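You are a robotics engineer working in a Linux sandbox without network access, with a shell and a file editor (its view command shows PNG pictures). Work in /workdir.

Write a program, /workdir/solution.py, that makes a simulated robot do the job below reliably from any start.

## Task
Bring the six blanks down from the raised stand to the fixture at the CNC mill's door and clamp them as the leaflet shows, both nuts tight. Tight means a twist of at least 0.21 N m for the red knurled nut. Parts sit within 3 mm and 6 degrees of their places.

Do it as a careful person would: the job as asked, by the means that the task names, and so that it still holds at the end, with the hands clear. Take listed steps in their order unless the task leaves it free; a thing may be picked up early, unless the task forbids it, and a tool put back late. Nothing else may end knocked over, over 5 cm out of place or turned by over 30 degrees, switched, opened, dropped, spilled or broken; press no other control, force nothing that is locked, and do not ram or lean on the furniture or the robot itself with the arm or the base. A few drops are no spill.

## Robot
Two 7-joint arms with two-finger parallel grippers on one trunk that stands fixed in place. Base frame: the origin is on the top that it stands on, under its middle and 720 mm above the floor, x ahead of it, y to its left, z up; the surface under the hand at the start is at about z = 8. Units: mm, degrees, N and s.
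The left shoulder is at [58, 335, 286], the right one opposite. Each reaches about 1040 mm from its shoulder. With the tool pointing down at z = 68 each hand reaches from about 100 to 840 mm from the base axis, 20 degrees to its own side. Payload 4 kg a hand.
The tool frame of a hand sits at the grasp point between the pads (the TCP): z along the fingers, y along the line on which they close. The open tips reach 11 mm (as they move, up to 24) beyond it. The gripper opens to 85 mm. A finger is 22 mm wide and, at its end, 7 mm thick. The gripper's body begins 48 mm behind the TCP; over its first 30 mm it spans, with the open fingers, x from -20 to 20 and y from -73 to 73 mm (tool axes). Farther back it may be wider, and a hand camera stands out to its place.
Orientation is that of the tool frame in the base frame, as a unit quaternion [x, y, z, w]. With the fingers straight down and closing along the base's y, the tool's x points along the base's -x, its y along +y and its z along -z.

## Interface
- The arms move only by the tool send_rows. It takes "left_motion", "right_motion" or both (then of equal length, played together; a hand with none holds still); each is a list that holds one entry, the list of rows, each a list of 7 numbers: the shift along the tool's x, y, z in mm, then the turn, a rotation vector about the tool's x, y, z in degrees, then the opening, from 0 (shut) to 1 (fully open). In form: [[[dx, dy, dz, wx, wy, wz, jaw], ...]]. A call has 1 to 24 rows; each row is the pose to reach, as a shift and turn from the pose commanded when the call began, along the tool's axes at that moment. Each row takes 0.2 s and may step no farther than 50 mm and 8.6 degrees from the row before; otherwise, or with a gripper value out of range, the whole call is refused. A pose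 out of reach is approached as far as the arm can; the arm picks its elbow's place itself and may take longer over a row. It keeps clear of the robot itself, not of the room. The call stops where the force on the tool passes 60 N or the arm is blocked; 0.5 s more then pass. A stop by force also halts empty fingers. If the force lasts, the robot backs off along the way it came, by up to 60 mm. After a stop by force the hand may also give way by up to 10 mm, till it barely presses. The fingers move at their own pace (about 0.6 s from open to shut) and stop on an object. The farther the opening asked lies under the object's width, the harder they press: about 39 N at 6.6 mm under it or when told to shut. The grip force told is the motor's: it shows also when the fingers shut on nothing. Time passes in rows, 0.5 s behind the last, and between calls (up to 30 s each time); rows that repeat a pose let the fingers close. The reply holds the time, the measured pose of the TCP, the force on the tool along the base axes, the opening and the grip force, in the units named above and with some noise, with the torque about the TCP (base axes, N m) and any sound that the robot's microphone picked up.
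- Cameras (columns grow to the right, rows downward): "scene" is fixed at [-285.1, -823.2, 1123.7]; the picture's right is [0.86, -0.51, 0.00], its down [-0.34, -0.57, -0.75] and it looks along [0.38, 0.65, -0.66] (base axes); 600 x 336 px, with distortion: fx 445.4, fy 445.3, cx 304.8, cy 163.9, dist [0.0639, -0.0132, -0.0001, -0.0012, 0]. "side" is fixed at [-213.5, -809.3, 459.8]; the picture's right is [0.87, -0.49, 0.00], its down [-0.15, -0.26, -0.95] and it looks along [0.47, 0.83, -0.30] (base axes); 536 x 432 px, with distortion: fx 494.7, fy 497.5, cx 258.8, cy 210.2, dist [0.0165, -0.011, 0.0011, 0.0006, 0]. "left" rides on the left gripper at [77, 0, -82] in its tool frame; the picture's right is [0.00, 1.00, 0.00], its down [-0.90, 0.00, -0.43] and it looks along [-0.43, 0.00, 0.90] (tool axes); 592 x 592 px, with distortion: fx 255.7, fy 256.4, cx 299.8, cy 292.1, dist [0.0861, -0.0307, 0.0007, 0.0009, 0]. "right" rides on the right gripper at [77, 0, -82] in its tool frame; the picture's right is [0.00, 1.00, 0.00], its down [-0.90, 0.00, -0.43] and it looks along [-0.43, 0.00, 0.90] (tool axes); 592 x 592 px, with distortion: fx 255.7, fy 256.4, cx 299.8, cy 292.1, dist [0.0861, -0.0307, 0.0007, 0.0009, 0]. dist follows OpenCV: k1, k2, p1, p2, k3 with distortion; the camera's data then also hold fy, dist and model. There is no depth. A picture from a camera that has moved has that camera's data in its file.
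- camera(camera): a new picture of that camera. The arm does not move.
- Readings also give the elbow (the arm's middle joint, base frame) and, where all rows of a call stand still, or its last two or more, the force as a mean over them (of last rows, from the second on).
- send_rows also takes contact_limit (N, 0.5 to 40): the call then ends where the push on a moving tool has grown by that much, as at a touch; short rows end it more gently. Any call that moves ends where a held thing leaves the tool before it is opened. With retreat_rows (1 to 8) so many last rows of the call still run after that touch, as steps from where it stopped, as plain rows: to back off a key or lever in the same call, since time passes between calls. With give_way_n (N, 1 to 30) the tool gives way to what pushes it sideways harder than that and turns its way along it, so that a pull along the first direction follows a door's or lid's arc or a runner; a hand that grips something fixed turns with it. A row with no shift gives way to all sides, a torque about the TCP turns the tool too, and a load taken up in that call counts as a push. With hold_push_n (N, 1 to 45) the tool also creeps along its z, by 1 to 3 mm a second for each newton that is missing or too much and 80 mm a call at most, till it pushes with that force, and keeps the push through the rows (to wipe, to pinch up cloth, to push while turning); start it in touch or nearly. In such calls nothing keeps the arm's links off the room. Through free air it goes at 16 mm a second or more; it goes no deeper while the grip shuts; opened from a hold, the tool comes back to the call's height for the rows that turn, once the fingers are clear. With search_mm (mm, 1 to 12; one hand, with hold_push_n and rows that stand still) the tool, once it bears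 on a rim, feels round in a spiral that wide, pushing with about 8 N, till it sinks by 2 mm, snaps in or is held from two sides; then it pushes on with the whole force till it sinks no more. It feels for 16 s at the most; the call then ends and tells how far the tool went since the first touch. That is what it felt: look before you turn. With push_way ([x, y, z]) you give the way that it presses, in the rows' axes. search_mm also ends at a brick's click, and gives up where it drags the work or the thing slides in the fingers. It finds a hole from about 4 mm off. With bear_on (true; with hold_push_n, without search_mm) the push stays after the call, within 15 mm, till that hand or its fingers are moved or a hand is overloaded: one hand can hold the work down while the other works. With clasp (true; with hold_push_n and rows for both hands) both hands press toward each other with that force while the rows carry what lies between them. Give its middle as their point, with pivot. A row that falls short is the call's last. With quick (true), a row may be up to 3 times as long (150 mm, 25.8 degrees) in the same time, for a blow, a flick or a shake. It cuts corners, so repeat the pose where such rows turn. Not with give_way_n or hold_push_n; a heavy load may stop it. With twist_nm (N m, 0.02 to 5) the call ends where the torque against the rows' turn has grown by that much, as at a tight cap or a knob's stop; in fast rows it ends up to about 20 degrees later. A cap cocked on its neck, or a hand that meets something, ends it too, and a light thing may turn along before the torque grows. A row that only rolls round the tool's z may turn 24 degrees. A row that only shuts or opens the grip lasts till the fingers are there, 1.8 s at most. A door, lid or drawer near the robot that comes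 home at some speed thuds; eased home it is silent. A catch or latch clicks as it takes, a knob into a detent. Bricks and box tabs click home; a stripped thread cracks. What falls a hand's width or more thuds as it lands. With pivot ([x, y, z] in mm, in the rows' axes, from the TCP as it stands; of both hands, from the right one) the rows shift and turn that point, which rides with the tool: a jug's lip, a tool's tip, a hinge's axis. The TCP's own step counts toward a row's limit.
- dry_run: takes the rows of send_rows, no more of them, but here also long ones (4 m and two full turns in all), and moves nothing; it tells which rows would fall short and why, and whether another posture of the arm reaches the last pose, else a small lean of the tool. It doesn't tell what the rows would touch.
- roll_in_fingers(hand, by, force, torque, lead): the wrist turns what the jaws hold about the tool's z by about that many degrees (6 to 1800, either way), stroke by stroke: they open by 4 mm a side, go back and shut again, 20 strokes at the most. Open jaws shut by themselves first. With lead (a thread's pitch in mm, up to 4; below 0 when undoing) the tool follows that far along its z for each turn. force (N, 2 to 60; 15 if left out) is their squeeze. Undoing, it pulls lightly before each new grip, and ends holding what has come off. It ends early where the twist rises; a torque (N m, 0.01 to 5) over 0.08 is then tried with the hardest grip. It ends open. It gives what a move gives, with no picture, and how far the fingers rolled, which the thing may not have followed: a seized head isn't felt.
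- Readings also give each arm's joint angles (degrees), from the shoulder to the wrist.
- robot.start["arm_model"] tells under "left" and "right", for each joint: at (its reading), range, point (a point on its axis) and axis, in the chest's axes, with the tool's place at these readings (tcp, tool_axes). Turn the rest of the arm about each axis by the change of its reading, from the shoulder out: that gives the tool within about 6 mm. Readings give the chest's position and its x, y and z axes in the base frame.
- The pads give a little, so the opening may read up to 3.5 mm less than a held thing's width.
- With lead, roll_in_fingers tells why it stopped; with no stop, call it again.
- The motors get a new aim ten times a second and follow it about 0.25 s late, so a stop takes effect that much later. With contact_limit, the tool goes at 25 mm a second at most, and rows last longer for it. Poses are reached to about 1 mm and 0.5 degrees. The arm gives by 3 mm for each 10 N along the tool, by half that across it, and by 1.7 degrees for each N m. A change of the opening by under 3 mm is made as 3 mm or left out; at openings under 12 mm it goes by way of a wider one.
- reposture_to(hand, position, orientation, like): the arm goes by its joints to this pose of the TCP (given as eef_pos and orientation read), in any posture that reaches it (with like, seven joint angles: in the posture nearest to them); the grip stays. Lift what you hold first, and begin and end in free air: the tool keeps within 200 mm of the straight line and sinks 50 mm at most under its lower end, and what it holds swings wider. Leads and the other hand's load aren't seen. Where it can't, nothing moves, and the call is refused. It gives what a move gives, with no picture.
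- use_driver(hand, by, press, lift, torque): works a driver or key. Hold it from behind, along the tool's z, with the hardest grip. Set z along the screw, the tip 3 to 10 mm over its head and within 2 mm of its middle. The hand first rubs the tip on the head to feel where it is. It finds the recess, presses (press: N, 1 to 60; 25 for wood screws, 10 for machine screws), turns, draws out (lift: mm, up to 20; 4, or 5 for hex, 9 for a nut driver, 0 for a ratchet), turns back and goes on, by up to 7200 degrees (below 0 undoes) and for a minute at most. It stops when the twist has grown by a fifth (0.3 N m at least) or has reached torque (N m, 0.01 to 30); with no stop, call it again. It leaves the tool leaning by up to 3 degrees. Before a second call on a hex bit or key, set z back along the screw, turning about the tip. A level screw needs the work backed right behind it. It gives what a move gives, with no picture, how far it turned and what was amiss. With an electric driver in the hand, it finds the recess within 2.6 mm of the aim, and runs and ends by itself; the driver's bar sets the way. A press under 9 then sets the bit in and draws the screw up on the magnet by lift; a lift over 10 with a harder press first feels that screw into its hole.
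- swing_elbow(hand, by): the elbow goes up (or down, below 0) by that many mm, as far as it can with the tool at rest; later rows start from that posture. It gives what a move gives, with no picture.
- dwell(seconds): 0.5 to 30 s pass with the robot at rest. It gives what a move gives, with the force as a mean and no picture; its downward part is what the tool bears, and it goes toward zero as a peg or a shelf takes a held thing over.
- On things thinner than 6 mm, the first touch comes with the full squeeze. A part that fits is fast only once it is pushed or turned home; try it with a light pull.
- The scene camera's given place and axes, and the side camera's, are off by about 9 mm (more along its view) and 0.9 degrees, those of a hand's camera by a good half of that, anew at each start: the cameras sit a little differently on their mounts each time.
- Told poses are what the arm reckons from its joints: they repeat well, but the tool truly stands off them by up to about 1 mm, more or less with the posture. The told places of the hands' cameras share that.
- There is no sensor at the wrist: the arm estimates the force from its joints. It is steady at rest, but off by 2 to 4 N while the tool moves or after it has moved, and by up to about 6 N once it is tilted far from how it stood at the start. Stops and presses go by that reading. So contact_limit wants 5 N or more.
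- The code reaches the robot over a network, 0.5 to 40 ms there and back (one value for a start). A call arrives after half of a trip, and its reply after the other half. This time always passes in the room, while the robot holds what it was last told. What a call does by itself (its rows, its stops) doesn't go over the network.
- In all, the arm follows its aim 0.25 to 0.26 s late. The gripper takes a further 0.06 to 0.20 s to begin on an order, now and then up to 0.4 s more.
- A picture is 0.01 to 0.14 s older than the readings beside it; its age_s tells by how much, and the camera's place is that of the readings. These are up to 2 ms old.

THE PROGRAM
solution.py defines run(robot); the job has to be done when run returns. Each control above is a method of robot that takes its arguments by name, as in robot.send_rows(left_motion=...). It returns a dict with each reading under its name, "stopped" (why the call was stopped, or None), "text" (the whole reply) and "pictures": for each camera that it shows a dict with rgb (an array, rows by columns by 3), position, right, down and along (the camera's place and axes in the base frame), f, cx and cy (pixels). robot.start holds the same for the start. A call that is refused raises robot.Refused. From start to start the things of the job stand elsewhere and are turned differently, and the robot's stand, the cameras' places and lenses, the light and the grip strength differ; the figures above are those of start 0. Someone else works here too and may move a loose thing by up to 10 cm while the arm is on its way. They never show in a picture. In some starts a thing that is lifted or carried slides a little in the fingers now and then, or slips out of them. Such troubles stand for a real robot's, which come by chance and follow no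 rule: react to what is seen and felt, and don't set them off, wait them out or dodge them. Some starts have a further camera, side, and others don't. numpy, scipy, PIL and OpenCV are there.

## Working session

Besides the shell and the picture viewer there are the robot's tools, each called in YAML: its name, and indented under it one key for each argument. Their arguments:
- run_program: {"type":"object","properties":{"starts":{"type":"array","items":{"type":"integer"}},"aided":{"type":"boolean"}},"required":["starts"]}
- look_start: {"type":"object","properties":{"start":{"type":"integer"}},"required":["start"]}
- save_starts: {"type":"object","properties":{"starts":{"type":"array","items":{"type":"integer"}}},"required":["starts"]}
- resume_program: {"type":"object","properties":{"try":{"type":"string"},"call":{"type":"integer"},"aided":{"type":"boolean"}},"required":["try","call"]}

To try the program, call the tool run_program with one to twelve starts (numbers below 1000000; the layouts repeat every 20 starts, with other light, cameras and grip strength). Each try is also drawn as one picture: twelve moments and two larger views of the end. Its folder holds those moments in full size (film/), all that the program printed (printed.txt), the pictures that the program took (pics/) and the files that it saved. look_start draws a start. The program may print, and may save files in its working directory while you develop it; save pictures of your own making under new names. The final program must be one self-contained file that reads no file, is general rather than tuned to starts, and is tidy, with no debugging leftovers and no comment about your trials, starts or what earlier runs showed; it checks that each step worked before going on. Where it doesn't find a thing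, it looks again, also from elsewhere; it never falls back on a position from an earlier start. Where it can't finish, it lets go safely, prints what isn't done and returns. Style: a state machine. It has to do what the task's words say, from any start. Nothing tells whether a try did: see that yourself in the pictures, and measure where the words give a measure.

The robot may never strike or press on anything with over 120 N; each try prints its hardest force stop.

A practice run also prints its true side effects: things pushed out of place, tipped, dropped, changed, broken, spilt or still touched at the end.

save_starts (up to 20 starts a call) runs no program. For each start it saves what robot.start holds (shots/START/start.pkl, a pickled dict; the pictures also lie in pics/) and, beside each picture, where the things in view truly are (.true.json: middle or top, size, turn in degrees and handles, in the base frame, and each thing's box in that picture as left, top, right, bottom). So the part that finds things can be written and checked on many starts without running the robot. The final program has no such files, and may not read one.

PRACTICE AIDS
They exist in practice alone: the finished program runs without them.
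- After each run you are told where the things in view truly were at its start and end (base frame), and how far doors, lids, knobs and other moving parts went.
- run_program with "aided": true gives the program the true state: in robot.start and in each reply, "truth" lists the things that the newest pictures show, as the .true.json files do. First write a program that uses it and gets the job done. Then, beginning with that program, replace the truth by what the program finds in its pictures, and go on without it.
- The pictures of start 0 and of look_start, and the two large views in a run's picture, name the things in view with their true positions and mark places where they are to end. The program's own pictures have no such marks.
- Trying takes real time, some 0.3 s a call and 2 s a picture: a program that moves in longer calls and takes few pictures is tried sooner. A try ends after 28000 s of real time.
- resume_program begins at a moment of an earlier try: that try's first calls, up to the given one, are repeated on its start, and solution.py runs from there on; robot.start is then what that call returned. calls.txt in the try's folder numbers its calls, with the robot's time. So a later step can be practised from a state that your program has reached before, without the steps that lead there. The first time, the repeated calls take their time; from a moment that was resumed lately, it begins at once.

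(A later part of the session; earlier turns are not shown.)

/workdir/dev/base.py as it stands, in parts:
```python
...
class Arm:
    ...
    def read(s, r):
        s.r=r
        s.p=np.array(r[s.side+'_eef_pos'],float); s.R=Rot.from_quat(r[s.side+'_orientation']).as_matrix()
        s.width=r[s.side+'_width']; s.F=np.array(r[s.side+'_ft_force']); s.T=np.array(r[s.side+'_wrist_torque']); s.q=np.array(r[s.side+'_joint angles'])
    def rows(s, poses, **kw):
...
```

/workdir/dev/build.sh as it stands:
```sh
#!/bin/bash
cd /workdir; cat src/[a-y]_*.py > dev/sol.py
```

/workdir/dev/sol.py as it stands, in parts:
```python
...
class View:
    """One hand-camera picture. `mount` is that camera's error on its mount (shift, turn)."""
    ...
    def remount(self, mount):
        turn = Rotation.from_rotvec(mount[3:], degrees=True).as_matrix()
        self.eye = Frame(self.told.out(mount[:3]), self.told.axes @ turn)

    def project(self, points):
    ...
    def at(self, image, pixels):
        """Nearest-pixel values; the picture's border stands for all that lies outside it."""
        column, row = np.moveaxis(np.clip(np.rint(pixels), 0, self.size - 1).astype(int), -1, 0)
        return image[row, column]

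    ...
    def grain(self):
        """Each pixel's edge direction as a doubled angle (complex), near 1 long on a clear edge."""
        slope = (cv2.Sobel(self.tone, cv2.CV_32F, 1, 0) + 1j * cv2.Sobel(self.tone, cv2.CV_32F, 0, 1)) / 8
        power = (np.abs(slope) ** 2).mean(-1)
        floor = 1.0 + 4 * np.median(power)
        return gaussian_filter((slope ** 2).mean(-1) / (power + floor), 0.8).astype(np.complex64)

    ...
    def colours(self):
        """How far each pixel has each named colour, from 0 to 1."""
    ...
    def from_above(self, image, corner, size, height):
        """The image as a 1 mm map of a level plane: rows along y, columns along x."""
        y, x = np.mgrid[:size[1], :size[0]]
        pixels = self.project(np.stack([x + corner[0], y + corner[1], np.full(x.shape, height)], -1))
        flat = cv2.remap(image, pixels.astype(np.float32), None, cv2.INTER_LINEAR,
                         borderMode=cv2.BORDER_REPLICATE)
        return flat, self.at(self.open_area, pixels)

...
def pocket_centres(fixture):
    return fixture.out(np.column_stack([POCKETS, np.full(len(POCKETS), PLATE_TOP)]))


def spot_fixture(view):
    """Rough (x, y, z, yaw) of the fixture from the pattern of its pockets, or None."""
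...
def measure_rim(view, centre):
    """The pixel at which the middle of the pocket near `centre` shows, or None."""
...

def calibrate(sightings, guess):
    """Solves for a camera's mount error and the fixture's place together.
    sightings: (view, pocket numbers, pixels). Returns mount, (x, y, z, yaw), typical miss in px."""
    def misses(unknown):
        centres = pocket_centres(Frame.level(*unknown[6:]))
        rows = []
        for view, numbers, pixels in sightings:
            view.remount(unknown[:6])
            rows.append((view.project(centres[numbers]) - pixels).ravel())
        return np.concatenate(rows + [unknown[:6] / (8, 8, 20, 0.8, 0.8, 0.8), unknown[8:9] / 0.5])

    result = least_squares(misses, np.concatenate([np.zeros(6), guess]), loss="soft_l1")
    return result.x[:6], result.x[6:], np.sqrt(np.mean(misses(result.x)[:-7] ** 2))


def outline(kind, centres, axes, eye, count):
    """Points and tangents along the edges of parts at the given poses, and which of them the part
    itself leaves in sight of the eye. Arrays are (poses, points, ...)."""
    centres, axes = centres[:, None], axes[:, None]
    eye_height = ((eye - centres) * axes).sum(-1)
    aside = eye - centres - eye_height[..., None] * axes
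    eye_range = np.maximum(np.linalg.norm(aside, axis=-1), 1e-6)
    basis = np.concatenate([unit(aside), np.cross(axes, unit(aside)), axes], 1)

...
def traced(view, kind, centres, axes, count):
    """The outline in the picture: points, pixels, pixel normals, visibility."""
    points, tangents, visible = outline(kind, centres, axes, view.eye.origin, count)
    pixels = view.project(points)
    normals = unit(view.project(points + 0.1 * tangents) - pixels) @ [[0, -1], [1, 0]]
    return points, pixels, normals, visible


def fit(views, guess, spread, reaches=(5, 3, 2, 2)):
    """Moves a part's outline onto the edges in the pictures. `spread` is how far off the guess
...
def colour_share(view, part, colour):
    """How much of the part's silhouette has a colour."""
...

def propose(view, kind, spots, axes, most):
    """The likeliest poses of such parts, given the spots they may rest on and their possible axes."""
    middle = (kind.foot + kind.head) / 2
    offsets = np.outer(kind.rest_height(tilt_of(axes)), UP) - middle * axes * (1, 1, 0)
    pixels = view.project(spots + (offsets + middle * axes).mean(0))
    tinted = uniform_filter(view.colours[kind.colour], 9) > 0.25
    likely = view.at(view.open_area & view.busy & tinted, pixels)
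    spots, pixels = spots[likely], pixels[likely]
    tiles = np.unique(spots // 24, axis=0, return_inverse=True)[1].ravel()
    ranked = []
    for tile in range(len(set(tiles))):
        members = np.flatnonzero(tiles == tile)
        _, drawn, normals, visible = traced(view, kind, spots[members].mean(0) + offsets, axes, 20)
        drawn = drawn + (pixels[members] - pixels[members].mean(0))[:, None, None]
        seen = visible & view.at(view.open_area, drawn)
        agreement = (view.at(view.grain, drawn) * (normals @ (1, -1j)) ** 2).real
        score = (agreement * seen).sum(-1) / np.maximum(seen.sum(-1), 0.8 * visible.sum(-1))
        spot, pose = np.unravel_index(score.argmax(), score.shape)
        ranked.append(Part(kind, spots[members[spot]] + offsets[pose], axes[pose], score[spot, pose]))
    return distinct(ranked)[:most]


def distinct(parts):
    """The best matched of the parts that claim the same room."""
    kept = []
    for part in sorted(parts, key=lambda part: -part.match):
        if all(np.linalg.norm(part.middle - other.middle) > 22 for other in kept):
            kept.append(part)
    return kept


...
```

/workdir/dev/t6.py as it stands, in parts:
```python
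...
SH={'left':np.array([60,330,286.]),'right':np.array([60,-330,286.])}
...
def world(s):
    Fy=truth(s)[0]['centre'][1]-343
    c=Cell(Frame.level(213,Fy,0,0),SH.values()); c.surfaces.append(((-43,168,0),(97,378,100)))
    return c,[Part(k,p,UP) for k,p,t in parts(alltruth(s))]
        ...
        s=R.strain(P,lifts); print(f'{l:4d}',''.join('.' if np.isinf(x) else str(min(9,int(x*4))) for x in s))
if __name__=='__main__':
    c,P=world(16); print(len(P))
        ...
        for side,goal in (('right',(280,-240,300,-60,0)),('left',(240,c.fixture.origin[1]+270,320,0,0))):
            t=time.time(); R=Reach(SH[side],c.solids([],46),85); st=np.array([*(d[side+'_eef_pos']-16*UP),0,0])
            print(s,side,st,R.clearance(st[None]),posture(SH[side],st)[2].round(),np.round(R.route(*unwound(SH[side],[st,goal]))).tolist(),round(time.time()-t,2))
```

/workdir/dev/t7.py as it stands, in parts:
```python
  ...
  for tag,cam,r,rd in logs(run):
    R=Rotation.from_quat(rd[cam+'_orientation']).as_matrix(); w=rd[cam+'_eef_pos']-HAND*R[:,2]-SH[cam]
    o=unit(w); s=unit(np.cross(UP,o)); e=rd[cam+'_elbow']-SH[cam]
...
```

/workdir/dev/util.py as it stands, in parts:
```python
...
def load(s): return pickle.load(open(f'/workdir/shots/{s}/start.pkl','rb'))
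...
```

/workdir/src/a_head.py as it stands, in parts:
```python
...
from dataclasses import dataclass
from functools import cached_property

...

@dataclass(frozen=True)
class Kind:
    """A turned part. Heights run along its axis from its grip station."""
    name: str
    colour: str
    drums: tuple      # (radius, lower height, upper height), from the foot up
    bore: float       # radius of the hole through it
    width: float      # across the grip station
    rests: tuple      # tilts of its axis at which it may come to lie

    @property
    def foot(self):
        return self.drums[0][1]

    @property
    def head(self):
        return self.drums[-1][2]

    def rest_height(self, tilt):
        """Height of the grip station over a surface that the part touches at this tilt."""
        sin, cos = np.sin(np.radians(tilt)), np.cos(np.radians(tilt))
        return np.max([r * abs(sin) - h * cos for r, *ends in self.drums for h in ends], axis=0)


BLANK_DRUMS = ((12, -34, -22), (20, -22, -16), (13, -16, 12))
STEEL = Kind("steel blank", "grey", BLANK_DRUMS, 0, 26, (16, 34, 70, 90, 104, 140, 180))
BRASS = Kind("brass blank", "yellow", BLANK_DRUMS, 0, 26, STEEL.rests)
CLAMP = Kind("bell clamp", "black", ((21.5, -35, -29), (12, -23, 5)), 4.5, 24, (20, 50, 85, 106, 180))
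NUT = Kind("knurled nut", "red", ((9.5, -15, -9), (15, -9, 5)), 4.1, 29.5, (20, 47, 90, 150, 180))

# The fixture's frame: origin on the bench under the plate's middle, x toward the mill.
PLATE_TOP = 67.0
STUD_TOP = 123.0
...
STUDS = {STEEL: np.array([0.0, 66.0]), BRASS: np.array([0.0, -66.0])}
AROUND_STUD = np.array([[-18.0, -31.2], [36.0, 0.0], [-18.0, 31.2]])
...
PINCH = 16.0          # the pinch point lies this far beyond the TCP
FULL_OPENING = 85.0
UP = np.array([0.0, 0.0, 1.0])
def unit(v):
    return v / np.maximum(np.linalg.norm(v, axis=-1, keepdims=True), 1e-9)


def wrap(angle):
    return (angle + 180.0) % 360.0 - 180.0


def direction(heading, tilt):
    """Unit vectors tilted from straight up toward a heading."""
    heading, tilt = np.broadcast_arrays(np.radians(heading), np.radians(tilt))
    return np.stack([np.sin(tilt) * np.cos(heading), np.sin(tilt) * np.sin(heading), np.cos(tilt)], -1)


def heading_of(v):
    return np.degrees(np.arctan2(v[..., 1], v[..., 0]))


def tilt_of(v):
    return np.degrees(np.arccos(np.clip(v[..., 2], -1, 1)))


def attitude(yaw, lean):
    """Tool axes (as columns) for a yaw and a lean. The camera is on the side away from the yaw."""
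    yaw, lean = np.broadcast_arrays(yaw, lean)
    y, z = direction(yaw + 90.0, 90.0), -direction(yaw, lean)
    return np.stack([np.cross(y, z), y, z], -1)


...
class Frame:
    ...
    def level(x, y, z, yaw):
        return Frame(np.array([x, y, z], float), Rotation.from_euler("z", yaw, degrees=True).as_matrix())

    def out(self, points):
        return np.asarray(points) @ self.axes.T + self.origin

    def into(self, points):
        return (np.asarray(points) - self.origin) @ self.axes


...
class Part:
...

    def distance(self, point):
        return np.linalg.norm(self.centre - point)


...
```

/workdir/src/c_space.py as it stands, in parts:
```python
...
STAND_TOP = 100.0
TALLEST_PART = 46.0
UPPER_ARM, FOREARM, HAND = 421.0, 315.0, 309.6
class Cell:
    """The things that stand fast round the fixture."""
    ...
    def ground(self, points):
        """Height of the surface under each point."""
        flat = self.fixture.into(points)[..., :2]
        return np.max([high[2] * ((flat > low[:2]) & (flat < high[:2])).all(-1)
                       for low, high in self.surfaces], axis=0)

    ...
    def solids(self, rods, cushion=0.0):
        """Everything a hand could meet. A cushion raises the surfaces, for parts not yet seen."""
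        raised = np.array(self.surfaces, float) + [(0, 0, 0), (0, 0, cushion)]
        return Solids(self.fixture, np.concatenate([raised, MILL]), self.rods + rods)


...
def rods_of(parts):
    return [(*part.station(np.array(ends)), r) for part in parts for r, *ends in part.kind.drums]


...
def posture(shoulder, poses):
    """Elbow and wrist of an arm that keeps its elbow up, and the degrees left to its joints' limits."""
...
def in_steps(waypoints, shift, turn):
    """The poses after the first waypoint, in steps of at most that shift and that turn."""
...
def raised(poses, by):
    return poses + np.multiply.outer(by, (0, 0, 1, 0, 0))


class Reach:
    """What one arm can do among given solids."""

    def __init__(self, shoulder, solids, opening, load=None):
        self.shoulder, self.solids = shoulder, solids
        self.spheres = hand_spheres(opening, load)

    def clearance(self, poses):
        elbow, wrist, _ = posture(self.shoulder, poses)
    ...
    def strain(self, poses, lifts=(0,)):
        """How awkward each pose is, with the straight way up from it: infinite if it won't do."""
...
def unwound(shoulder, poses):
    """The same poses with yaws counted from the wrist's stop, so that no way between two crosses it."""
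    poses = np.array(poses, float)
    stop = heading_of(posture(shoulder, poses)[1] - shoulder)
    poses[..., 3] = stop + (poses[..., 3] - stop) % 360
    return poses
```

```bash
cd /workdir; cat > src/d_arm.py <<'E'


# ---------------------------------------------------------------------------------------------
# An arm
# ---------------------------------------------------------------------------------------------


class Setback(Exception):
    """A step did not work out."""


class Arm:
    def __init__(self, robot, side):
        self.robot, self.side = robot, side
        chest = Frame(np.array(robot.start["chest position"]), np.array(robot.start["chest axes"]).T)
        joints = robot.start["arm_model"][side]["point"]
        self.shoulder = chest.out([*joints[0][:2], joints[1][2]])
        self.mount = np.zeros(6)
        self.fixture = None    # as this arm's own camera and joints place it
        self.load = None       # the part in the fingers, in the tool frame
        self.parked = False
        self.read(robot.start)
        self.aim, self.opening = self.tool, min(self.width, FULL_OPENING)

    def read(self, reply):
        position, orientation, self.width, self.elbow = (
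            reply[f"{self.side}_{name}"] for name in ("eef_pos", "orientation", "width", "elbow"))
        self.tool = Frame(np.array(position, float), Rotation.from_quat(orientation).as_matrix())

    @property
    def pose(self):
        yaw = heading_of(self.aim.axes[:, 1]) - 90
        return unwound(self.shoulder, [*self.aim.out(PINCH * UP), yaw, slope(-self.aim.axes[:, 2], yaw)])

    def rods(self):
        tips, flange, wrist = self.tool.out(np.outer((25, -180, -HAND), UP))
        return [(self.shoulder, self.elbow, 55), (self.elbow, wrist, 55), (wrist, flange, 55),
                (flange, tips, 105)]

    def grips(self, kind):
        return -4.5 < self.width - kind.width < 3

    def view(self, reply):
        return View(reply["pictures"][self.side], self.tool, self.width, self.mount)

    def look(self):
        return self.view(self.robot.camera(camera=self.side))

    def motion(self, poses, openings):
        axes = attitude(poses[:, 3], poses[:, 4])
        turns = Rotation.from_matrix(self.aim.axes.T @ axes).as_rotvec(degrees=True)
        for before, turn in itertools.pairwise(turns):
            if np.linalg.norm(turn - before) > 180:
                turn -= 360 * unit(turn)
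        shifts = self.aim.into(poses[:, :3] - PINCH * axes[..., 2])
        return {f"{self.side}_motion": [np.column_stack([shifts, turns, openings / FULL_OPENING]).tolist()]}

    def play(self, poses, opening=None, keep_aim=False, **limits):
        """Runs the poses as rows and returns why they were stopped, if they were. The next rows
        count from the measured pose, unless the hand is held by a fixed thing (`keep_aim`)."""
        openings = np.broadcast_to(self.opening if opening is None else opening, len(poses))
        self.parked = False
        for rows in np.array_split(np.arange(len(poses)), -(-len(poses) // 24)):
            reply = self.robot.send_rows(**self.motion(poses[rows], openings[rows]), **limits)
            self.read(reply)
            axes = attitude(*poses[rows[-1], 3:])
            self.aim, self.opening = Frame(poses[rows[-1], :3] - PINCH * axes[:, 2], axes), openings[rows[-1]]
            miss = np.linalg.norm(self.aim.out(np.eye(3) * 50) - self.tool.out(np.eye(3) * 50), axis=1).max()
            if reply["stopped"] or miss > 3 or not keep_aim:
                self.aim = self.tool
            if self.load and not self.grips(self.load.kind):
                raise Setback(f"the {self.load.kind.name} slipped")
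            if not limits and (reply["stopped"] or miss > 8):
                raise Setback(f"the {self.side} hand did not get to its aim: {reply['stopped']}")
            if reply["stopped"]:
                break
        return reply["stopped"]

    def move(self, *waypoints, shift=38, turn=7, **options):
        steps = in_steps([self.pose, *waypoints], shift, turn)
        return self.play(np.concatenate([steps, steps[-1:]]), **options)

    def creep(self, pose, shift=4):
        """Goes slowly toward a pose till the hand meets something; returns the way left."""
        self.move(pose, shift=shift, contact_limit=12)
        return np.linalg.norm(self.pose[:3] - pose[:3])

    def set_opening(self, opening):
        self.play(np.array([self.pose] * 2), opening)

    def feel_for_hole(self):
        self.play(np.array([self.pose] * 2), hold_push_n=10, search_mm=5, push_way=(-UP @ self.aim.axes).tolist())

    def can_follow(self, waypoints):
        steps = in_steps([self.pose, *waypoints], 30, 10)
        steps = steps[np.linspace(0, len(steps) - 1, min(len(steps), 24)).astype(int)]
        return "fall short" not in self.robot.dry_run(**self.motion(steps, np.full(len(steps), self.opening)))["text"]

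    def keep_elbow_up(self):
        sag = posture(self.shoulder, self.pose)[0][2] - self.elbow[2]
        if sag > 50:
            self.read(self.robot.swing_elbow(hand=self.side, by=float(sag)))
            self.aim = self.tool
E
cat > src/e_job.py <<'E'


# ---------------------------------------------------------------------------------------------
# The job
# ---------------------------------------------------------------------------------------------

PARKING = {"left": (100, 820, 290, 150, 0), "right": (280, -240, 300, -60, 0)}
# Hand poses to look from, in the fixture's frame.
CALIBRATION_VIEWS = {
    "left": [(27, 250, 300, 0, 0), (7, 230, 250, -90, -15), (27, 180, 230, -170, 0),
             (7, 130, 200, 110, 20), (15, 30, 190, 65, 25)],
    "right": [(20, -200, 280, 0, 0), (25, -130, 200, -50, 10), (5, -60, 190, -95, 25),
              (10, -150, 220, -165, 5)]}
SEARCH_VIEWS = {
    "left": [(20, 260, 250, 110, 20), (30, 30, 240, 80, 20), (-110, 200, 250, 170, 0),
             (60, 150, 240, 160, 10), (0, 430, 250, 130, 15), (0, 300, 250, -60, 0)],
    "right": [(0, -270, 230, -90, 20), (20, -90, 230, -90, 20), (-90, -200, 230, -50, 10),
              (20, -460, 250, -30, 0), (70, -220, 230, -160, 10), (-30, -380, 250, -170, 0)]}
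CHECK_VIEWS = {"left": [(15, 60, 200, 80, 25), (30, 0, 220, 70, 20)],
               "right": [(5, -50, 200, -95, 25), (25, -110, 210, -50, 10)]}

YAWS = np.arange(0.0, 360.0, 5.0)
LEANS = np.arange(-45.0, 66.0, 5.0)
BEST_GRIP_ANGLE = 24      # between hand and part: the camera then sees the held part well
HOVER = 60.0
PITCH = 1.25
THREAD_LENGTH = 7.3       # from the thread's start down to the nut's seat
TIGHT = 0.21
TORQUE_DOUBT = 0.2        # how far the arm's torque estimate may wander during a stroke


@dataclass(eq=False)
class Place:
    """Where a part is to be put, in the fixture's frame."""
    name: str
    kind: Kind
    centre: np.ndarray
    entry: float = 0.0     # the part meets its pocket or stud this far above
    hover: float = HOVER
    tilt: float = 0.0
    filled: bool = False
    done: bool = False     # filled, checked and, for a nut, tight


def leaflet_order():
    blanks = [Place(f"{kind.name} {number + 1}", kind, np.array([*stud + offset, PLATE_TOP + 22]), SPIGOT, 92)
              for kind, stud in STUDS.items() for number, offset in enumerate(AROUND_STUD)]
    return blanks + [Place(f"{kind.name} over the {metal.name}s", kind, np.array([*stud, height]),
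                           STUD_TOP - kind.foot - height, STUD_TOP + 24 - kind.foot - height)
                     for kind, height in ((CLAMP, 108.0), (NUT, 128.0 + THREAD_LENGTH))
                     for metal, stud in STUDS.items()]


def spare_places(kind, tilt):
    """Places on the bench, between the arms, where a part can be put down for a new grip."""
    spots = sorted(itertools.product((-60, 0, 60), (-400, -330, -260, -200)),
                   key=lambda spot: np.hypot(spot[0], spot[1] + 270))
    return [Place("the bench", kind, np.array([*spot, kind.rest_height(tilt)]), tilt=tilt) for spot in spots]


@dataclass
class Plan:
    cost: float
    arm: Arm
    part: Part
    picks: np.ndarray      # hand poses, the best first
    place: Place


class State(Enum):
    LOCATE = auto()        # find the fixture roughly
    CALIBRATE = auto()     # calibrate both hand cameras on it, and take stock
    CHOOSE = auto()        # next place of the leaflet, and a part and an arm for it
    SEARCH = auto()
    APPROACH = auto()
    GRIP = auto()
    CARRY = auto()
    LOWER = auto()
    START_THREAD = auto()
    RUN_DOWN = auto()
    TIGHTEN = auto()
    RELEASE = auto()
    CHECK = auto()
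    RECOVER = auto()
    FINISH = auto()
    END = auto()


class Job:
    """The state machine. Each state is the method of the same name and returns the next state."""

    def __init__(self, robot):
        self.robot = robot
        self.arms = [Arm(robot, "left"), Arm(robot, "right")]
        self.arm = self.arms[0]
        self.cell = None
        self.seats = leaflet_order()
        self.loose = []
        self.dropped = set()       # kinds of which one may lie on its side
        self.viewpoints = None     # those left in the running search
        self.plan = None
        self.pick = None
        self.setbacks = 0          # since the last seat was done

    def run(self):
        state = State.LOCATE
        while state is not State.END:
            try:
                state = getattr(self, state.name.lower())()
            except (Setback, self.robot.Refused) as setback:
                print(f"{state.name}: {setback}")
                self.setbacks += 1
                state = State.RECOVER if self.setbacks < 12 else State.FINISH

    # What is known -----------------------------------------------------------------------------

    @property
    def seat(self):
        return next((seat for seat in self.seats if not seat.done), None)

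    def wanted(self, kind):
        return sum(seat.kind is kind and not seat.filled for seat in self.seats)

    def at_hand(self, kind):
        return [part for part in self.loose if part.kind is kind]

    def seated(self, seat):
        """The part in a seat, as it stands when all is done."""
        run_down = THREAD_LENGTH if seat.kind is NUT else 0
        return Part(seat.kind, self.arm.fixture.out(seat.centre - run_down * UP), UP)

    def notice(self, view, middle, reach):
        """Brings the list of loose parts up to date from a picture; returns those that it shows."""
        taken = [self.seated(seat) for seat in self.seats if seat.filled]
        vacant = [self.arm.fixture.out(seat.centre + seat.kind.foot * UP) for seat in self.seats]
        spots = self.cell.spots(view.eye.origin, middle, reach)
        found = find_parts(view, spots, np.array(vacant), self.dropped)
        found = [part for part in found if all(part.is_apart(other) for other in taken)]
        known = found + [old for old in self.loose if all(old.is_apart(part) for part in found)]
        self.loose = [part for kind in KINDS for part in [p for p in known if p.kind is kind][:self.wanted(kind)]]
        return [part for part in found if part in self.loose]

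    # Getting about -----------------------------------------------------------------------------

    def reach(self, arm, opening, without=None):
        """For work close to the parts, with the other arm out of the way."""
        parts = [part for part in self.loose if part is not without]
        parts += [self.seated(seat) for seat in self.seats if seat.filled]
        return Reach(arm.shoulder, self.cell.solids(rods_of(parts)), opening)

    def travel(self, goals, above=0.0, opening=None):
        """Takes the hand above the first of the poses that it can get to, and returns that pose."""
        arm = self.arm
        parts = self.loose + [self.seated(seat) for seat in self.seats if seat.filled]
        rods = rods_of(parts) + [rod for other in self.arms if other is not arm for rod in other.rods()]
        reach = Reach(arm.shoulder, self.cell.solids(rods, TALLEST_PART), max(arm.width, opening or 0), arm.load)
        for goal in unwound(arm.shoulder, goals[:10]):
            route = reach.route(arm.pose, raised(goal, above))
            if route is not None and arm.can_follow([*route, goal]):
                arm.move(*route, opening=opening)
                arm.keep_elbow_up()
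                return goal
        raise Setback(f"no clear way for the {arm.side} hand")

    def park(self, arm):
        if not arm.parked:
            self.arm = arm
            self.travel(PARKING[arm.side] + np.outer((0, -40, 40), (0, 0, 0, 1, 0)))
            arm.parked = True

    def use(self, arm):
        for other in self.arms:
            if other is not arm:
                self.park(other)
        self.arm = arm

    def look_from(self, wish):
        """A picture from about this pose in the fixture's frame."""
        fixture = self.cell.fixture
        wish = np.array([*fixture.out(wish[:3]), wish[3] + heading_of(fixture.axes[:, 0]), wish[4]])
        changes = np.array(list(itertools.product((0, -30, 30), (0, -40, 40), (0, 40), (0, -15, 15), (0, -8, 8))))
        cost = self.reach(self.arm, FULL_OPENING).strain(wish + changes) + 0.2 * (changes != 0).sum(1)
        self.travel(ranked(wish + changes, cost), opening=FULL_OPENING)
        return self.arm.look()

    # Planning a transfer -----------------------------------------------------------------------

    def pickings(self, arm, part):
        """Hand poses that take hold of a part, the hand's angle to the part in each, and their costs."""
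        yaws = YAWS[::2] if part.is_upright else heading_of(part.axis) + np.array([0, 180, -12, 12, 168, 192])
        grid = np.array(list(itertools.product([0], [0], (0, 5, 10), yaws, LEANS)))
        grid = grid[grid[:, 2] <= (0 if part.is_upright else 10)]
        poses = unwound(arm.shoulder, grid + (*part.centre, 0, 0))
        askew = np.abs(direction(poses[:, 3] + 90, 90.0) @ part.axis)
        costs = self.reach(arm, part.kind.opening).strain(poses, (0, HOVER / 2, HOVER)) + grid[:, 2] / 4 + 5 * askew
        angles = wrap(poses[:, 4] - slope(part.axis, poses[:, 3]))
        able = np.isfinite(costs)
        return poses[able], angles[able], costs[able]

    def placings(self, arm, place, leans, part=None):
        """Hand poses that put a part in a place, and their costs."""
        centre = arm.fixture.out(place.centre)
        poses = unwound(arm.shoulder, [(*centre, yaw, lean) for lean in leans for yaw in YAWS])
        costs = self.reach(arm, place.kind.let_go, part).strain(poses, (0, place.hover / 2, place.hover))
        if place.kind is NUT and place in self.seats:
            costs += 4 * np.exp(-turning_room(poses, costs) / 60)
        return poses, costs

    def plan_transfer(self, parts, places):
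        """The easiest way to bring one of the parts to the first of the places that allows one."""
        options = [(arm, part, *self.pickings(arm, part)) for arm in self.arms for part in parts]
        for place in places:
            plans = []
            for arm, part, picks, angles, pick_costs in options:
                leans = 5 * np.round(wrap(angles + place.tilt) / 5)
                if not np.isin(leans, LEANS).any():
                    continue
                puts, put_costs = self.placings(arm, place, np.intersect1d(leans, LEANS), part)
                onward = put_costs + np.abs(picks[:, 3, None] - puts[:, 3]) / 150
                costs = pick_costs + np.where(leans[:, None] == puts[:, 4], onward, np.inf).min(1)
                costs += np.abs(angles - BEST_GRIP_ANGLE) / 12 + np.abs(picks[:, 3] - arm.pose[3]) / 200
                plans.append(Plan(costs.min() + 1.5 * (arm is not self.arm), arm, part, ranked(picks, costs), place))
            plans = [plan for plan in plans if np.isfinite(plan.cost)]
            if plans:
                return min(plans, key=lambda plan: plan.cost)
        return None

    def free_places(self, kind, tilts, part=None):
        places = []
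        for tilt in tilts:
            places += [place for place in spare_places(kind, tilt)
                       if all(other.distance(self.cell.fixture.out(place.centre)) > 75
                              for other in self.loose if other is not part)][:3]
        return places

    def stroke(self, upright_only=False):
        """The first pose and the angle of the longest clockwise stroke round the seat's stud."""
        centre = self.seated(self.seat).centre
        poses = unwound(self.arm.shoulder, [(*centre, yaw, lean) for lean in (0, 10, 15, 20, 25, 30) for yaw in YAWS])
        costs = self.reach(self.arm, NUT.opening).strain(poses, (0, THREAD_LENGTH))
        room = turning_room(poses, np.where(costs < np.min(costs) + 0.5, costs, np.inf))
        best = np.argmax(np.minimum(room, 240) * np.where(poses[:, 4] == 0, 1.8, 1))
        if room[best] < 20:
            raise Setback("no room to turn the nut")
        angle = min(room[best], 240 if poses[best, 4] == 0 else 140)
        return turned(poses[best], (room[best] - angle) / 2), angle

    # The states --------------------------------------------------------------------------------

    def locate(self):
        for attempt, arm in itertools.product(range(3), self.arms):
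            if attempt:
                arm.move(arm.pose + (min(200 - arm.pose[0], 0), 0, 0, 0, 0))
                arm.move(turned(arm.pose, 70))
            rough = spot_fixture(arm.look())
            if rough is not None:
                self.cell = Cell(Frame.level(*rough[:2], 0, rough[3]), [each.shoulder for each in self.arms])
                return State.CALIBRATE
        print("The fixture is not in sight.")
        return State.FINISH

    def calibrate(self):
        views = []
        for arm in self.arms:
            self.use(arm)
            own = [self.look_from(raised(wish, 10.0 * self.setbacks)) for wish in CALIBRATION_VIEWS[arm.side]]
            arm.mount, arm.fixture = calibrate_camera(own)
            views += own
        self.cell = Cell(self.arms[0].fixture, [arm.shoulder for arm in self.arms])
        self.cell.surfaces.append(spot_stand(views, self.cell.fixture))
        for view in sorted(views, key=lambda view: -view.eye.origin[2]):
            self.notice(view, view.eye.origin, 0.7 * view.eye.origin[2])
        self.use(self.arms[0])
        return State.CHOOSE

    def choose(self):
        seat = self.seat
        if seat is None:
            return State.FINISH
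        if seat.filled:
            return State.RUN_DOWN if seat.kind is NUT else State.CHECK
        parts = self.at_hand(seat.kind)
        if len(parts) < self.wanted(seat.kind) and self.viewpoints != []:
            return State.SEARCH
        astray = [part for part in parts if not part.is_upright or self.cell.ground(part.middle) == PLATE_TOP]
        for group in [[part] for part in astray] + [parts] + [[part] for part in parts if part not in astray]:
            places = [seat]
            if len(group) == 1:
                lying = seat.kind.lying_tilt
                tilts = (0, lying, -lying) if tilt_of(group[0].axis) > 125 else (0,)
                places += self.free_places(seat.kind, tilts, group[0])
            self.plan = self.plan_transfer(group, places)
            if self.plan:
                return State.APPROACH
        self.loose = [part for part in self.loose if part not in parts]
        raise Setback(f"no {seat.kind.name} is in sight and in reach")

    def search(self):
        if self.viewpoints is None:
            here = self.cell.fixture.into(self.arm.pose[:3])
            self.viewpoints = sorted(((arm, wish) for arm in self.arms for wish in SEARCH_VIEWS[arm.side]),
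                                     key=lambda view: (view[0] is not self.arm, np.linalg.norm(view[1][:3] - here)))
        arm, wish = self.viewpoints.pop(0)
        self.use(arm)
        view = self.look_from(wish)
        self.notice(view, view.eye.origin, 330)
        return State.CHOOSE

    def approach(self):
        plan = self.plan
        self.use(plan.arm)
        pick = self.travel(plan.picks, HOVER, plan.part.kind.opening)
        self.loose.remove(plan.part)
        for part in self.notice(self.arm.look(), pick, 130):
            shift = part.centre - plan.part.centre
            if part.kind is plan.part.kind and np.linalg.norm(shift) < 15 and part.axis @ plan.part.axis > 0.99:
                plan.part, self.pick = part, pick + (*shift, 0, 0)
                if np.isfinite(self.reach(self.arm, part.kind.opening).strain(self.pick[None], (0, 20))[0]):
                    return State.GRIP
        raise Setback(f"the {plan.part.kind.name} is not as it was last seen")

    def grip(self):
        arm, part = self.arm, self.plan.part
        self.loose.remove(part)
        arm.move(raised(self.pick, 45))
        if arm.creep(self.pick, shift=5) > 3:
            raise Setback("the fingers met something")
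        arm.set_opening(0)
        if not arm.grips(part.kind):
            raise Setback(f"the fingers did not shut on the {part.kind.name}")
        arm.load = part.seen_from(arm.tool)
        arm.load.centre[1] = 0
        arm.move(raised(self.pick, HOVER), shift=15)
        return State.CARRY

    def carry(self):
        arm, place = self.arm, self.plan.place
        poses, costs = self.placings(arm, place, [wrap(arm.load.grip_angle + place.tilt)])
        self.travel(ranked(poses, costs + np.abs(poses[:, 3] - arm.pose[3]) / 150), place.hover)
        return State.LOWER

    def lower(self):
        arm, place = self.arm, self.plan.place
        arm.load = find_held(arm.look(), arm.load)
        yaw, lean = arm.pose[3], wrap(arm.load.grip_angle + place.tilt)
        if abs(lean - arm.pose[4]) > 6:
            raise Setback(f"the {place.kind.name} has turned in the fingers")
        pinch = arm.fixture.out(place.centre) + attitude(yaw, lean) @ (PINCH * UP - arm.load.centre)
        target = np.array([*pinch, yaw, lean])
        arm.move(raised(target, place.entry + 8), shift=20)
        arm.move(raised(target, place.entry + 3))
        arm.creep(raised(target, -2), shift=3 if place.entry > 5 else 1.5)
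        slack = np.clip(place.entry / 3, 1.6, 6)
        if place.entry and arm.pose[2] > target[2] + slack:
            arm.feel_for_hole()
            arm.creep(raised(arm.pose, min(target[2] - 2 - arm.pose[2], -0.5)), shift=3)
            if arm.pose[2] > target[2] + slack + 1:
                raise Setback(f"the {place.kind.name} does not go home")
        return State.START_THREAD if place is self.seat and place.kind is NUT else State.RELEASE

    def release(self):
        arm, place = self.arm, self.plan.place
        arm.load = None
        arm.set_opening(place.kind.let_go)
        arm.move(raised(arm.pose, HOVER), shift=15)
        if place is self.seat:
            place.filled = True
            return State.CHECK
        self.dropped.add(place.kind)
        self.viewpoints = None
        arm.set_opening(place.kind.opening)
        self.notice(arm.look(), arm.pose, 100)
        return State.CHOOSE

    def check(self):
        seat = self.seat
        self.arm.set_opening(seat.kind.opening)
        views = itertools.chain([self.arm.look()], map(self.look_from, CHECK_VIEWS[self.arm.side]))
        if not any(is_there(view, self.seated(seat)) for view in views):
            seat.filled = False
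            self.dropped.add(seat.kind)
            raise Setback(f"the {seat.name} is not seen in its place")
        seat.done, self.setbacks, self.viewpoints = True, 0, None
        return State.CHOOSE

    def start_thread(self):
        arm = self.arm
        pose = arm.pose
        poses = np.array([turned(pose, angle) for angle in YAWS])
        angle = min(turning_room(poses[::-1], self.reach(arm, NUT.let_go).strain(poses[::-1]))[-1] - 5, 120)
        arm.move(turned(pose, angle))
        arm.load = None
        low = arm.pose
        arm.move(raised(low, 4))
        print("pull", angle, arm.pose - low)
        arm.move(raised(arm.pose, -4))
        arm.set_opening(NUT.let_go)
        self.seat.filled = True
        return State.RUN_DOWN

    def twist(self, start, angle, torque, pace):
        """One stroke at the nut; true if it ended at that torque."""
        arm = self.arm
        back = in_steps([arm.pose, (*arm.pose[:3], *start[3:])], 10, 23 if start[4] == 0 else 8)
        poses = np.concatenate([[arm.pose], back, [start] * 3])
        arm.play(poses, [NUT.let_go + 3] * (len(poses) - 1) + [0], keep_aim=True)
        return "torque" in (arm.move(turned(start, angle), turn=pace, keep_aim=True, twist_nm=torque) or "")

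    def run_down(self):
        arm = self.arm
        start, angle = self.stroke()
        if np.linalg.norm(arm.pose[:3] - start[:3]) > 12 or np.abs(arm.pose[3:] - start[3:]).max() > 0:
            arm.move(raised(arm.pose, 25), opening=NUT.let_go + 3)
            self.travel([start], 35)
        height = THREAD_LENGTH
        arm.move(raised(start, height), shift=10, keep_aim=True)
        while height > -2 * PITCH:
            pace = 23 if start[4] == 0 and height > PITCH else 8
            if self.twist(raised(start, max(height, 0)), angle, 0.3, pace) and height < 1.5 * PITCH:
                break
            height -= PITCH * (start[3] - arm.pose[3] + 1) / 360
        self.pick = start
        return State.TIGHTEN

    def tighten(self):
        arm = self.arm
        felt = 0
        for attempt in range(8):
            arm.set_opening(NUT.let_go + 3)
            start = turned(self.pick, 7 * (attempt % 4))
            arm.move(start, keep_aim=True)
            felt += self.twist(start, 45, TIGHT + TORQUE_DOUBT, 2.5)
            if felt == 3:
                return State.RELEASE
        raise Setback("the nut does not come tight")

    def recover(self):
        arm = self.arm
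        self.viewpoints = None
        if arm.load and not arm.grips(arm.load.kind):
            self.dropped.add(arm.load.kind)
            arm.load = None
        if not arm.load and arm.opening == 0:
            arm.set_opening(self.seat.kind.let_go)
        if self.cell is None or any(each.fixture is None for each in self.arms):
            return State.CALIBRATE if self.cell else State.LOCATE
        height = arm.pose[2] - self.cell.ground(arm.pose[:3])
        if height < 70 or arm.load and height < 110:
            arm.move(raised(arm.pose, (115 if arm.load else 75) - height), shift=15)
        if not arm.load:
            return State.CHOOSE
        if self.setbacks % 3 == 0:
            self.plan.place = self.free_places(arm.load.kind, (0,))[0]
        return State.CARRY

    def finish(self):
        for arm in self.arms:
            self.park(arm)
        missing = [seat.name for seat in self.seats if not seat.done]
        print("Not done: " + "; ".join(missing) if missing else "The fixture is loaded and both nuts are tight.")
        return State.END


def run(robot):
    Job(robot).run()
E
python3 - <<'E'
s=open('src/a_head.py').read()
s=s.replace("from functools","from enum import Enum, auto\nfrom functools")
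s=s.replace('''    rests: tuple      # tilts of its axis at which it may come to lie
''','''    rests: tuple      # tilts of its axis at which it may come to lie; flat on its side is the first

    @property
    def lying_tilt(self):
        return self.rests[0]

    @property
    def opening(self):
        return self.width + 18

    @property
    def let_go(self):
        return self.width + 5
''')
s=s.replace("(16, 34, 70, 90, 104, 140, 180)","(104, 16, 34, 70, 90, 140, 180)").replace("(20, 50, 85, 106, 180)","(106, 20, 50, 85, 180)").replace("(20, 47, 90, 150, 180))\n","(90, 20, 47, 150, 180))\nKINDS = (STEEL, BRASS, CLAMP, NUT)\n")
s=s.replace("BLANK_DRUMS = (","SPIGOT = 12.0         # how deep a blank sits in a pocket or in the stand\nBLANK_DRUMS = (")
s=s.replace('''def attitude(''','''def slope(v, yaw):
    """How far a direction tilts from straight up toward a yaw."""
    return np.degrees(np.arctan2(direction(yaw, 90.0) @ v, v[2]))


def attitude(''')
s=s.replace('''    def distance(self, point):
        return np.linalg.norm(self.centre - point)
''','''    @property
    def is_upright(self):
        return tilt_of(self.axis) < 7

    @property
    def grip_angle(self):
        """For a part given in the tool frame: the lean of the hand at which it stands upright."""
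        return np.degrees(np.arctan2(self.axis[0], -self.axis[2]))

    def distance(self, point):
        return np.linalg.norm(self.centre - point)

    def is_apart(self, other):
        return np.linalg.norm(self.middle - other.middle) > 22

    def seen_from(self, frame):
        return Part(self.kind, frame.into(self.centre), self.axis @ frame.axes, self.match)
''')
s=s.replace('''@dataclass(frozen=True)
class Kind''','''class Setback(Exception):
    """A step did not work out."""


@dataclass(frozen=True)
class Kind''')
open('src/a_head.py','w').write(s)
s=open('src/d_arm.py').read()
s=s.replace('''class Setback(Exception):
    """A step did not work out."""


''','')
open('src/d_arm.py','w').write(s)

s=open('src/c_space.py').read()
s=s.replace('''class Reach:''','''def turned(pose, clockwise):
    return pose - np.array([0, 0, 0, clockwise, 0])


def ranked(poses, costs):
    return poses[np.argsort(costs)[:np.isfinite(costs).sum()]]


def turning_room(poses, costs):
    """For rings of poses over all YAWS: how far the hand can turn clockwise from each."""
    yaws, able = poses[:, 3].reshape(-1, len(YAWS)), np.isfinite(costs).reshape(-1, len(YAWS))
    room, free = np.zeros(yaws.shape), able.copy()
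    for step in range(1, len(YAWS)):
        free &= np.roll(able, step, 1) & (np.roll(yaws, step, 1) < yaws)
        room[free] = YAWS[step]
    return room.ravel()


class Reach:''')
open('src/c_space.py','w').write(s)

s=open('src/b_vision.py').read()
s="\n\n"+s.lstrip()
i=s.index('def calibrate('); j=s.index('def outline(')
s=s[:i]+'''def calibrate_camera(views):
    """Solves for a camera's mount error and the fixture's frame together, and remounts the views."""
    def misses(unknown):
        centres = pocket_centres(Frame.level(*unknown[6:]))
        for view in views:
            view.remount(unknown[:6])
        rows = [view.project(centres[number]) - pixel for view, number, pixel in sightings]
        return np.concatenate(rows + [unknown[:6] / (8, 8, 20, 0.8, 0.8, 0.8), unknown[8:9] / 0.5])

    guesses = [spot_fixture(view) for view in views]
    for _ in range(2):
        sightings = [(view, number, measure_rim(view, centre))
                     for view, guess in zip(views, guesses) if guess is not None
                     for number, centre in enumerate(pocket_centres(Frame.level(*guess)))]
        sightings = [sighting for sighting in sightings if sighting[2] is not None]
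        if len(sightings) < 6:
            raise Setback("too few of the fixture's pockets show")
        guess = guesses[views.index(sightings[-1][0])]
        solution = least_squares(misses, np.concatenate([np.zeros(6), guess]), loss="soft_l1").x
        miss = np.abs(misses(solution)[:-7]).mean()
        guesses = [solution[6:]] * len(views)
    if miss > 0.6 or len({view for view, *_ in sightings}) < 3:
        raise Setback("the pictures of the fixture do not agree")
    return solution[:6], Frame.level(*solution[6:])


def spot_stand(views, fixture):
    """The box, in the fixture's frame, that the blue stand fills."""
    corner = fixture.origin[:2] - 600
    maps = [view.from_above(view.colours["blue"], corner, (1200, 1200), STAND_TOP) for view in views]
    blue = sum(flat * seen for flat, seen in maps) / (sum(seen * 1.0 for _, seen in maps) + 0.5)
    count, labels = cv2.connectedComponents((blue > 0.65).astype(np.uint8))
    areas = np.bincount(labels.ravel())[1:]
    if count < 2 or areas.max() < 4000:
        raise Setback("the stand is not in sight")
    rows, columns = np.nonzero(labels == 1 + areas.argmax())
    top = fixture.into(np.column_stack([columns + corner[0], rows + corner[1], 0 * rows]))
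    return (*top.min(0)[:2], 0), (*top.max(0)[:2], STAND_TOP)


'''+s[j:]
i=s.index('def distinct(')
s=s[:i]+'''def distinct(parts, view):
    """The best matched of the parts that claim the same room or the same piece of the picture."""
    def sight(part):
        return unit(part.middle - view.eye.origin)

    kept = []
    for part in sorted(parts, key=lambda part: -part.match):
        if all(part.is_apart(other) and np.linalg.norm(sight(part) - sight(other))
               * part.distance(view.eye.origin) > 16 for other in kept):
            kept.append(part)
    return kept


def find_parts(view, spots, seats, dropped):
    """The parts that stand on the spots or seats. Those of the dropped kinds may also lie there."""
    holes = spots[spots[:, 2] >= PLATE_TOP] - SPIGOT * UP
    found = []
    for kind in KINDS:
        hunts = [(seats if kind.bore else holes, UP[None], (5, 5, 0.1, 0.05), 0),
                 (spots, UP[None], (5, 5, 0.1, 0.05), 0 if kind.bore else 0.05)]
        if kind in dropped:
            axes = direction(np.arange(0, 360, 15)[:, None], np.array(kind.rests[:-1])).reshape(-1, 3)
            hunts += [(spots, axes, (5, 5, 3, 8), 0.06), (spots, -UP[None], (5, 5, 0.1, 0.05), 0.03)]
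        for places, axes, spread, doubt in hunts:
            for guess in propose(view, kind, places, axes):
                part = fit([view], guess, spread)
                part.match -= doubt
                if not kind.bore:
                    part.kind = BRASS if colour_share(view, part, "yellow") > 0.15 else STEEL
                if part.match > 0.52 and colour_share(view, part, kind.colour) > 0.6:
                    found.append(part)
    return distinct(found, view)


def find_held(view, load):
    """Where the part sits in the fingers now, in the tool frame. It may have slid or swung."""
    shifts = np.arange(-12, 12.1, 1.5)
    grid = np.array(list(itertools.product(shifts, [0], shifts, np.arange(-32, 33, 8))))
    centres = view.tool.out(load.centre + grid[:, :3])
    axes = Rotation.from_euler("y", grid[:, 3:], degrees=True).apply(load.axis) @ view.tool.axes.T
    scores = edge_scores(view, *traced(view, load.kind, centres, axes, 30)[1:])
    oddness = np.linalg.norm(grid / (1, 1, 1, 2), axis=1)
    kept, moved = (fit([view], Part(load.kind, centres[i], axes[i]), (1.5, 1.5, 1.5, 1.0))
                   for i in (oddness.argmin(), (scores - oddness / 150).argmax()))
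    best = moved if moved.match > kept.match + 0.08 else kept
    return best.seen_from(view.tool) if best.match > 0.4 else load


def is_there(view, expected):
    part = fit([view], expected, (3, 3, 2, 1))
    off = part.centre - expected.centre
    return part.match > 0.45 and np.hypot(*off[:2]) < 3 and abs(off[2]) < 4 and tilt_of(part.axis) < 5
'''
s=s.replace('''def propose(view, kind, spots, axes, most):''','''def edge_scores(view, pixels, normals, visible):
    """How well each outline runs along the picture's edges, up to 1."""
    seen = visible & view.at(view.open_area, pixels)
    agreement = (view.at(view.grain, pixels) * (normals @ (1, -1j)) ** 2).real
    return (agreement * seen).sum(-1) / np.maximum(seen.sum(-1), 0.7 * visible.sum(-1))


def propose(view, kind, spots, axes):''')
s=s.replace('''        drawn = drawn + (pixels[members] - pixels[members].mean(0))[:, None, None]
        seen = visible & view.at(view.open_area, drawn)
        agreement = (view.at(view.grain, drawn) * (normals @ (1, -1j)) ** 2).real
        score = (agreement * seen).sum(-1) / np.maximum(seen.sum(-1), 0.8 * visible.sum(-1))
''','''        score = edge_scores(view, drawn + (pixels[members] - pixels[members].mean(0))[:, None, None], normals, visible)
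''')
s=s.replace("    ranked = []\n","    guesses = []\n").replace("        ranked.append(Part(kind","        if score.max() > 0.35:\n            guesses.append(Part(kind").replace("distinct(ranked)[:most]","distinct(guesses, view)[:8]")
s=s.replace("        slope = (cv2.Sobel","        rise = (cv2.Sobel").replace("(np.abs(slope) ** 2)","(np.abs(rise) ** 2)").replace("gaussian_filter((slope ** 2)","gaussian_filter((rise ** 2)")
open('src/b_vision.py','w').write(s)
E
bash dev/build.sh; python3 -c "
import sys; sys.path.insert(0,'dev'); import sol"; wc -l dev/sol.py
```

```text
1353 dev/sol.py
```

```bash
cd /workdir; cat > dev/mock.py <<'E'
from t6 import *
import sys, types, io, contextlib
class Mock:
    class Refused(Exception): pass
    def __init__(s,st,edit=None):
        s.start=load(st); s.cell,s.parts=world(st)
        if edit: edit(s)
        s.tool={k:Frame(np.array(s.start[k+'_eef_pos']),Rotation.from_quat(s.start[k+'_orientation']).as_matrix()) for k in SH}
        s.w={k:85. for k in SH}; s.held={k:None for k in SH}; s.t=0; s.calls=0; s.turn={}; s.pics=0; s.minplay=99
    def pose(s,k):
        a=s.tool[k]; yaw=heading_of(a.axes[:,1])-90; return np.array([*a.out(16*UP),yaw,slope(-a.axes[:,2],yaw)])
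    def reply(s,stop=None):
        r={'stopped':stop,'text':''}
        for k in SH: r.update({k+'_eef_pos':s.tool[k].origin,k+'_orientation':Rotation.from_matrix(s.tool[k].axes).as_quat(),k+'_width':s.w[k],k+'_elbow':posture(SH[k],s.pose(k))[0],k+'_ft_force':np.zeros(3)})
        return r
    def dry_run(s,**k): return {'text':'ok'}
    def dwell(s,seconds): s.t+=seconds; return s.reply()
    def send_rows(s,**kw):
        k='left' if 'left_motion' in kw else 'right'; rows=np.array(kw[k+'_motion'][0]); f=s.tool[k]; s.calls+=1; s.t+=.5
        assert len(rows)<=24
        for r in rows:
            s.t+=.2
            n=Frame(f.out(r[:3]),f.axes@Rotation.from_rotvec(r[3:6],degrees=True).as_matrix()); o=s.tool[k]
            d=Rotation.from_matrix(o.axes.T@n.axes).as_rotvec(degrees=True)
            assert np.linalg.norm(n.origin-o.origin)<50 and (np.linalg.norm(d)<8.6 or (np.linalg.norm(d[:2])<.05 and abs(d[2])<24)),(d,n.origin-o.origin)
            assert 0<=r[6]<=1
            if s.held[k] and s.turn.get(s.held[k][0],0)>20 and r[6]==0 and n.origin[2]>o.origin[2]+.5: n=o
            s.tool[k]=n
            if r[6]>0: s.held[k]=None; s.w[k]=r[6]*85
            elif not s.held[k]:
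                p=min(s.parts,key=lambda p:p.distance(n.out(16*UP))); s.w[k]=0
                if p.distance(n.out(16*UP))<14: s.held[k]=(p,p.seen_from(n)); s.w[k]=p.kind.width
            if s.held[k]:
                p,l=s.held[k]; p.centre=n.out(l.centre); p.axis=n.axes@l.axis
                if p.kind is NUT and 115<p.centre[2]<138 and s.cell.ground(p.centre)==67:
                    s.turn[p]=s.turn.get(p,0)+np.linalg.norm(d)
                    if s.turn[p]>2200 and 'twist_nm' in kw: return s.reply('the torque grew')
        return s.reply()
def play(st,edit=None,verbose=True):
    m=Mock(st,edit)
    def look(a): m.pics+=1; return types.SimpleNamespace(eye=Frame(a.tool.out([77,0,-82]),np.eye(3)),tool=a.tool)
    sol.Arm.look=look
    sol.spot_fixture=lambda v:np.array([*m.cell.fixture.origin,0])
    sol.calibrate_camera=lambda v:(np.zeros(6),m.cell.fixture)
    sol.spot_stand=lambda *a:m.cell.surfaces[-1]
    sol.find_parts=lambda v,spots,*a:[Part(p.kind,p.centre.copy(),p.axis.copy(),1) for p in m.parts if len(spots) and np.linalg.norm(spots[:,:2]-p.centre[:2],axis=1).min()<5]
    sol.find_held=lambda v,l:l
    sol.is_there=lambda v,e:True
    J=Job(m); log=[]
    for name in ('grip','lower','tighten','search'):
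        def w(f=getattr(J,name),name=name):
            p=J.arm.pose
            log.append(f"{name[0]}{J.arm.side[0].upper()}({p[0]:.0f},{p[1]:.0f} y{wrap(p[3]):.0f} l{p[4]:.0f})" if name!='tighten' else 'stroke%s/%d'%(J.stroke()[0][3:],J.stroke()[1])); return f()
        setattr(J,name,w)
    t=time.time(); o=io.StringIO()
    with contextlib.redirect_stdout(o): J.run()
    msg=[l for l in o.getvalue().split('\n') if l and not l.startswith('pull')]
    if verbose: print(st,len(m.parts),f'cpu {time.time()-t:.0f} sim {m.t:.0f} calls {m.calls} pics {m.pics}',msg,'\n    ',' '.join(log))
    return J,m,msg,log
if __name__=='__main__':
    for st in sys.argv[1:]: play(int(st))
E
cd dev; export OMP_NUM_THREADS=1; python3 mock.py 0 5 16 6
```

```text
0 10 cpu 10 sim 567 calls 283 pics 40 ['The fixture is loaded and both nuts are tight.'] 
     gL(204,593 y160 l25) lL(195,285 y-70 l25) gL(204,457 y-50 l25) lL(249,316 y-65 l25) gL(276,525 y110 l25) lL(195,347 y55 l25) gL(276,593 y160 l25) lL(195,153 y-130 l25) gL(276,457 y110 l25) lL(249,184 y55 l25) gL(204,525 y100 l25) lL(195,215 y35 l25) gL(287,87 y-100 l25) lL(213,316 y-60 l25) gL(152,88 y-110 l25) lL(213,184 y-115 l25) gL(299,-152 y-110 l25) lL(213,316 y-40 l25) stroke[325.  25.]/50 gR(65,89 y20 l20) lR(213,184 y20 l20) stroke[342.5   0. ]/240
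5 10 cpu 10 sim 494 calls 227 pics 40 ['The fixture is loaded and both nuts are tight.'] 
     gL(276,575 y120 l25) lL(195,335 y55 l25) gL(204,507 y90 l25) lL(249,366 y75 l25) gL(204,643 y100 l25) lL(195,397 y80 l25) gL(276,643 y170 l25) lL(195,203 y-110 l25) gL(204,575 y-60 l25) lL(249,234 y-70 l25) gL(276,507 y-70 l20) lL(195,265 y-65 l20) gL(200,-41 y-110 l25) lL(213,366 y-45 l25) gL(361,107 y-140 l50) lL(213,234 y-120 l50) gR(140,92 y-40 l25) lR(213,366 y-40 l25) stroke[325.  10.]/130 gR(247,79 y-60 l25) lR(213,234 y-50 l25) stroke[345.   0.]/240
16 10 cpu 8 sim 545 calls 275 pics 40 ['The fixture is loaded and both nuts are tight.'] 
     gL(276,625 y120 l25) lL(195,385 y65 l25) gL(204,557 y100 l25) lL(249,416 y75 l25) gL(204,693 y110 l25) lL(195,447 y105 l25) gL(276,693 y-180 l25) lL(195,253 y-85 l25) gL(204,625 y-60 l25) lL(249,284 y-70 l25) gL(276,557 y-90 l25) lL(195,315 y-55 l25) gL(317,83 y-110 l25) lL(213,416 y-35 l25) gL(242,162 y-90 l25) lL(213,284 y-75 l25) gL(232,-25 y-150 l25) lL(213,416 y115 l25) stroke[370.  15.]/55 gR(167,166 y-40 l25) lR(213,284 y-40 l25) stroke[315.   0.]/225
6 10 cpu 8 sim 524 calls 256 pics 40 ['The fixture is loaded and both nuts are tight.'] 
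     gL(276,625 y120 l25) lL(195,385 y65 l25) gL(204,557 y100 l25) lL(249,416 y75 l25) gL(204,693 y110 l25) lL(195,447 y105 l25) gL(276,693 y-180 l25) lL(195,253 y-85 l25) gL(204,625 y-60 l25) lL(249,284 y-70 l25) gL(276,557 y-90 l25) lL(195,315 y-55 l25) gL(227,93 y-100 l25) lL(213,416 y-35 l25) gR(378,181 y-180 l45) lR(213,284 y-65 l45) gR(82,147 y-40 l25) lR(213,416 y-50 l25) stroke[295.  15.]/70 gR(16,236 y-50 l30) lR(213,284 y-50 l30) stroke[315.   0.]/225
```

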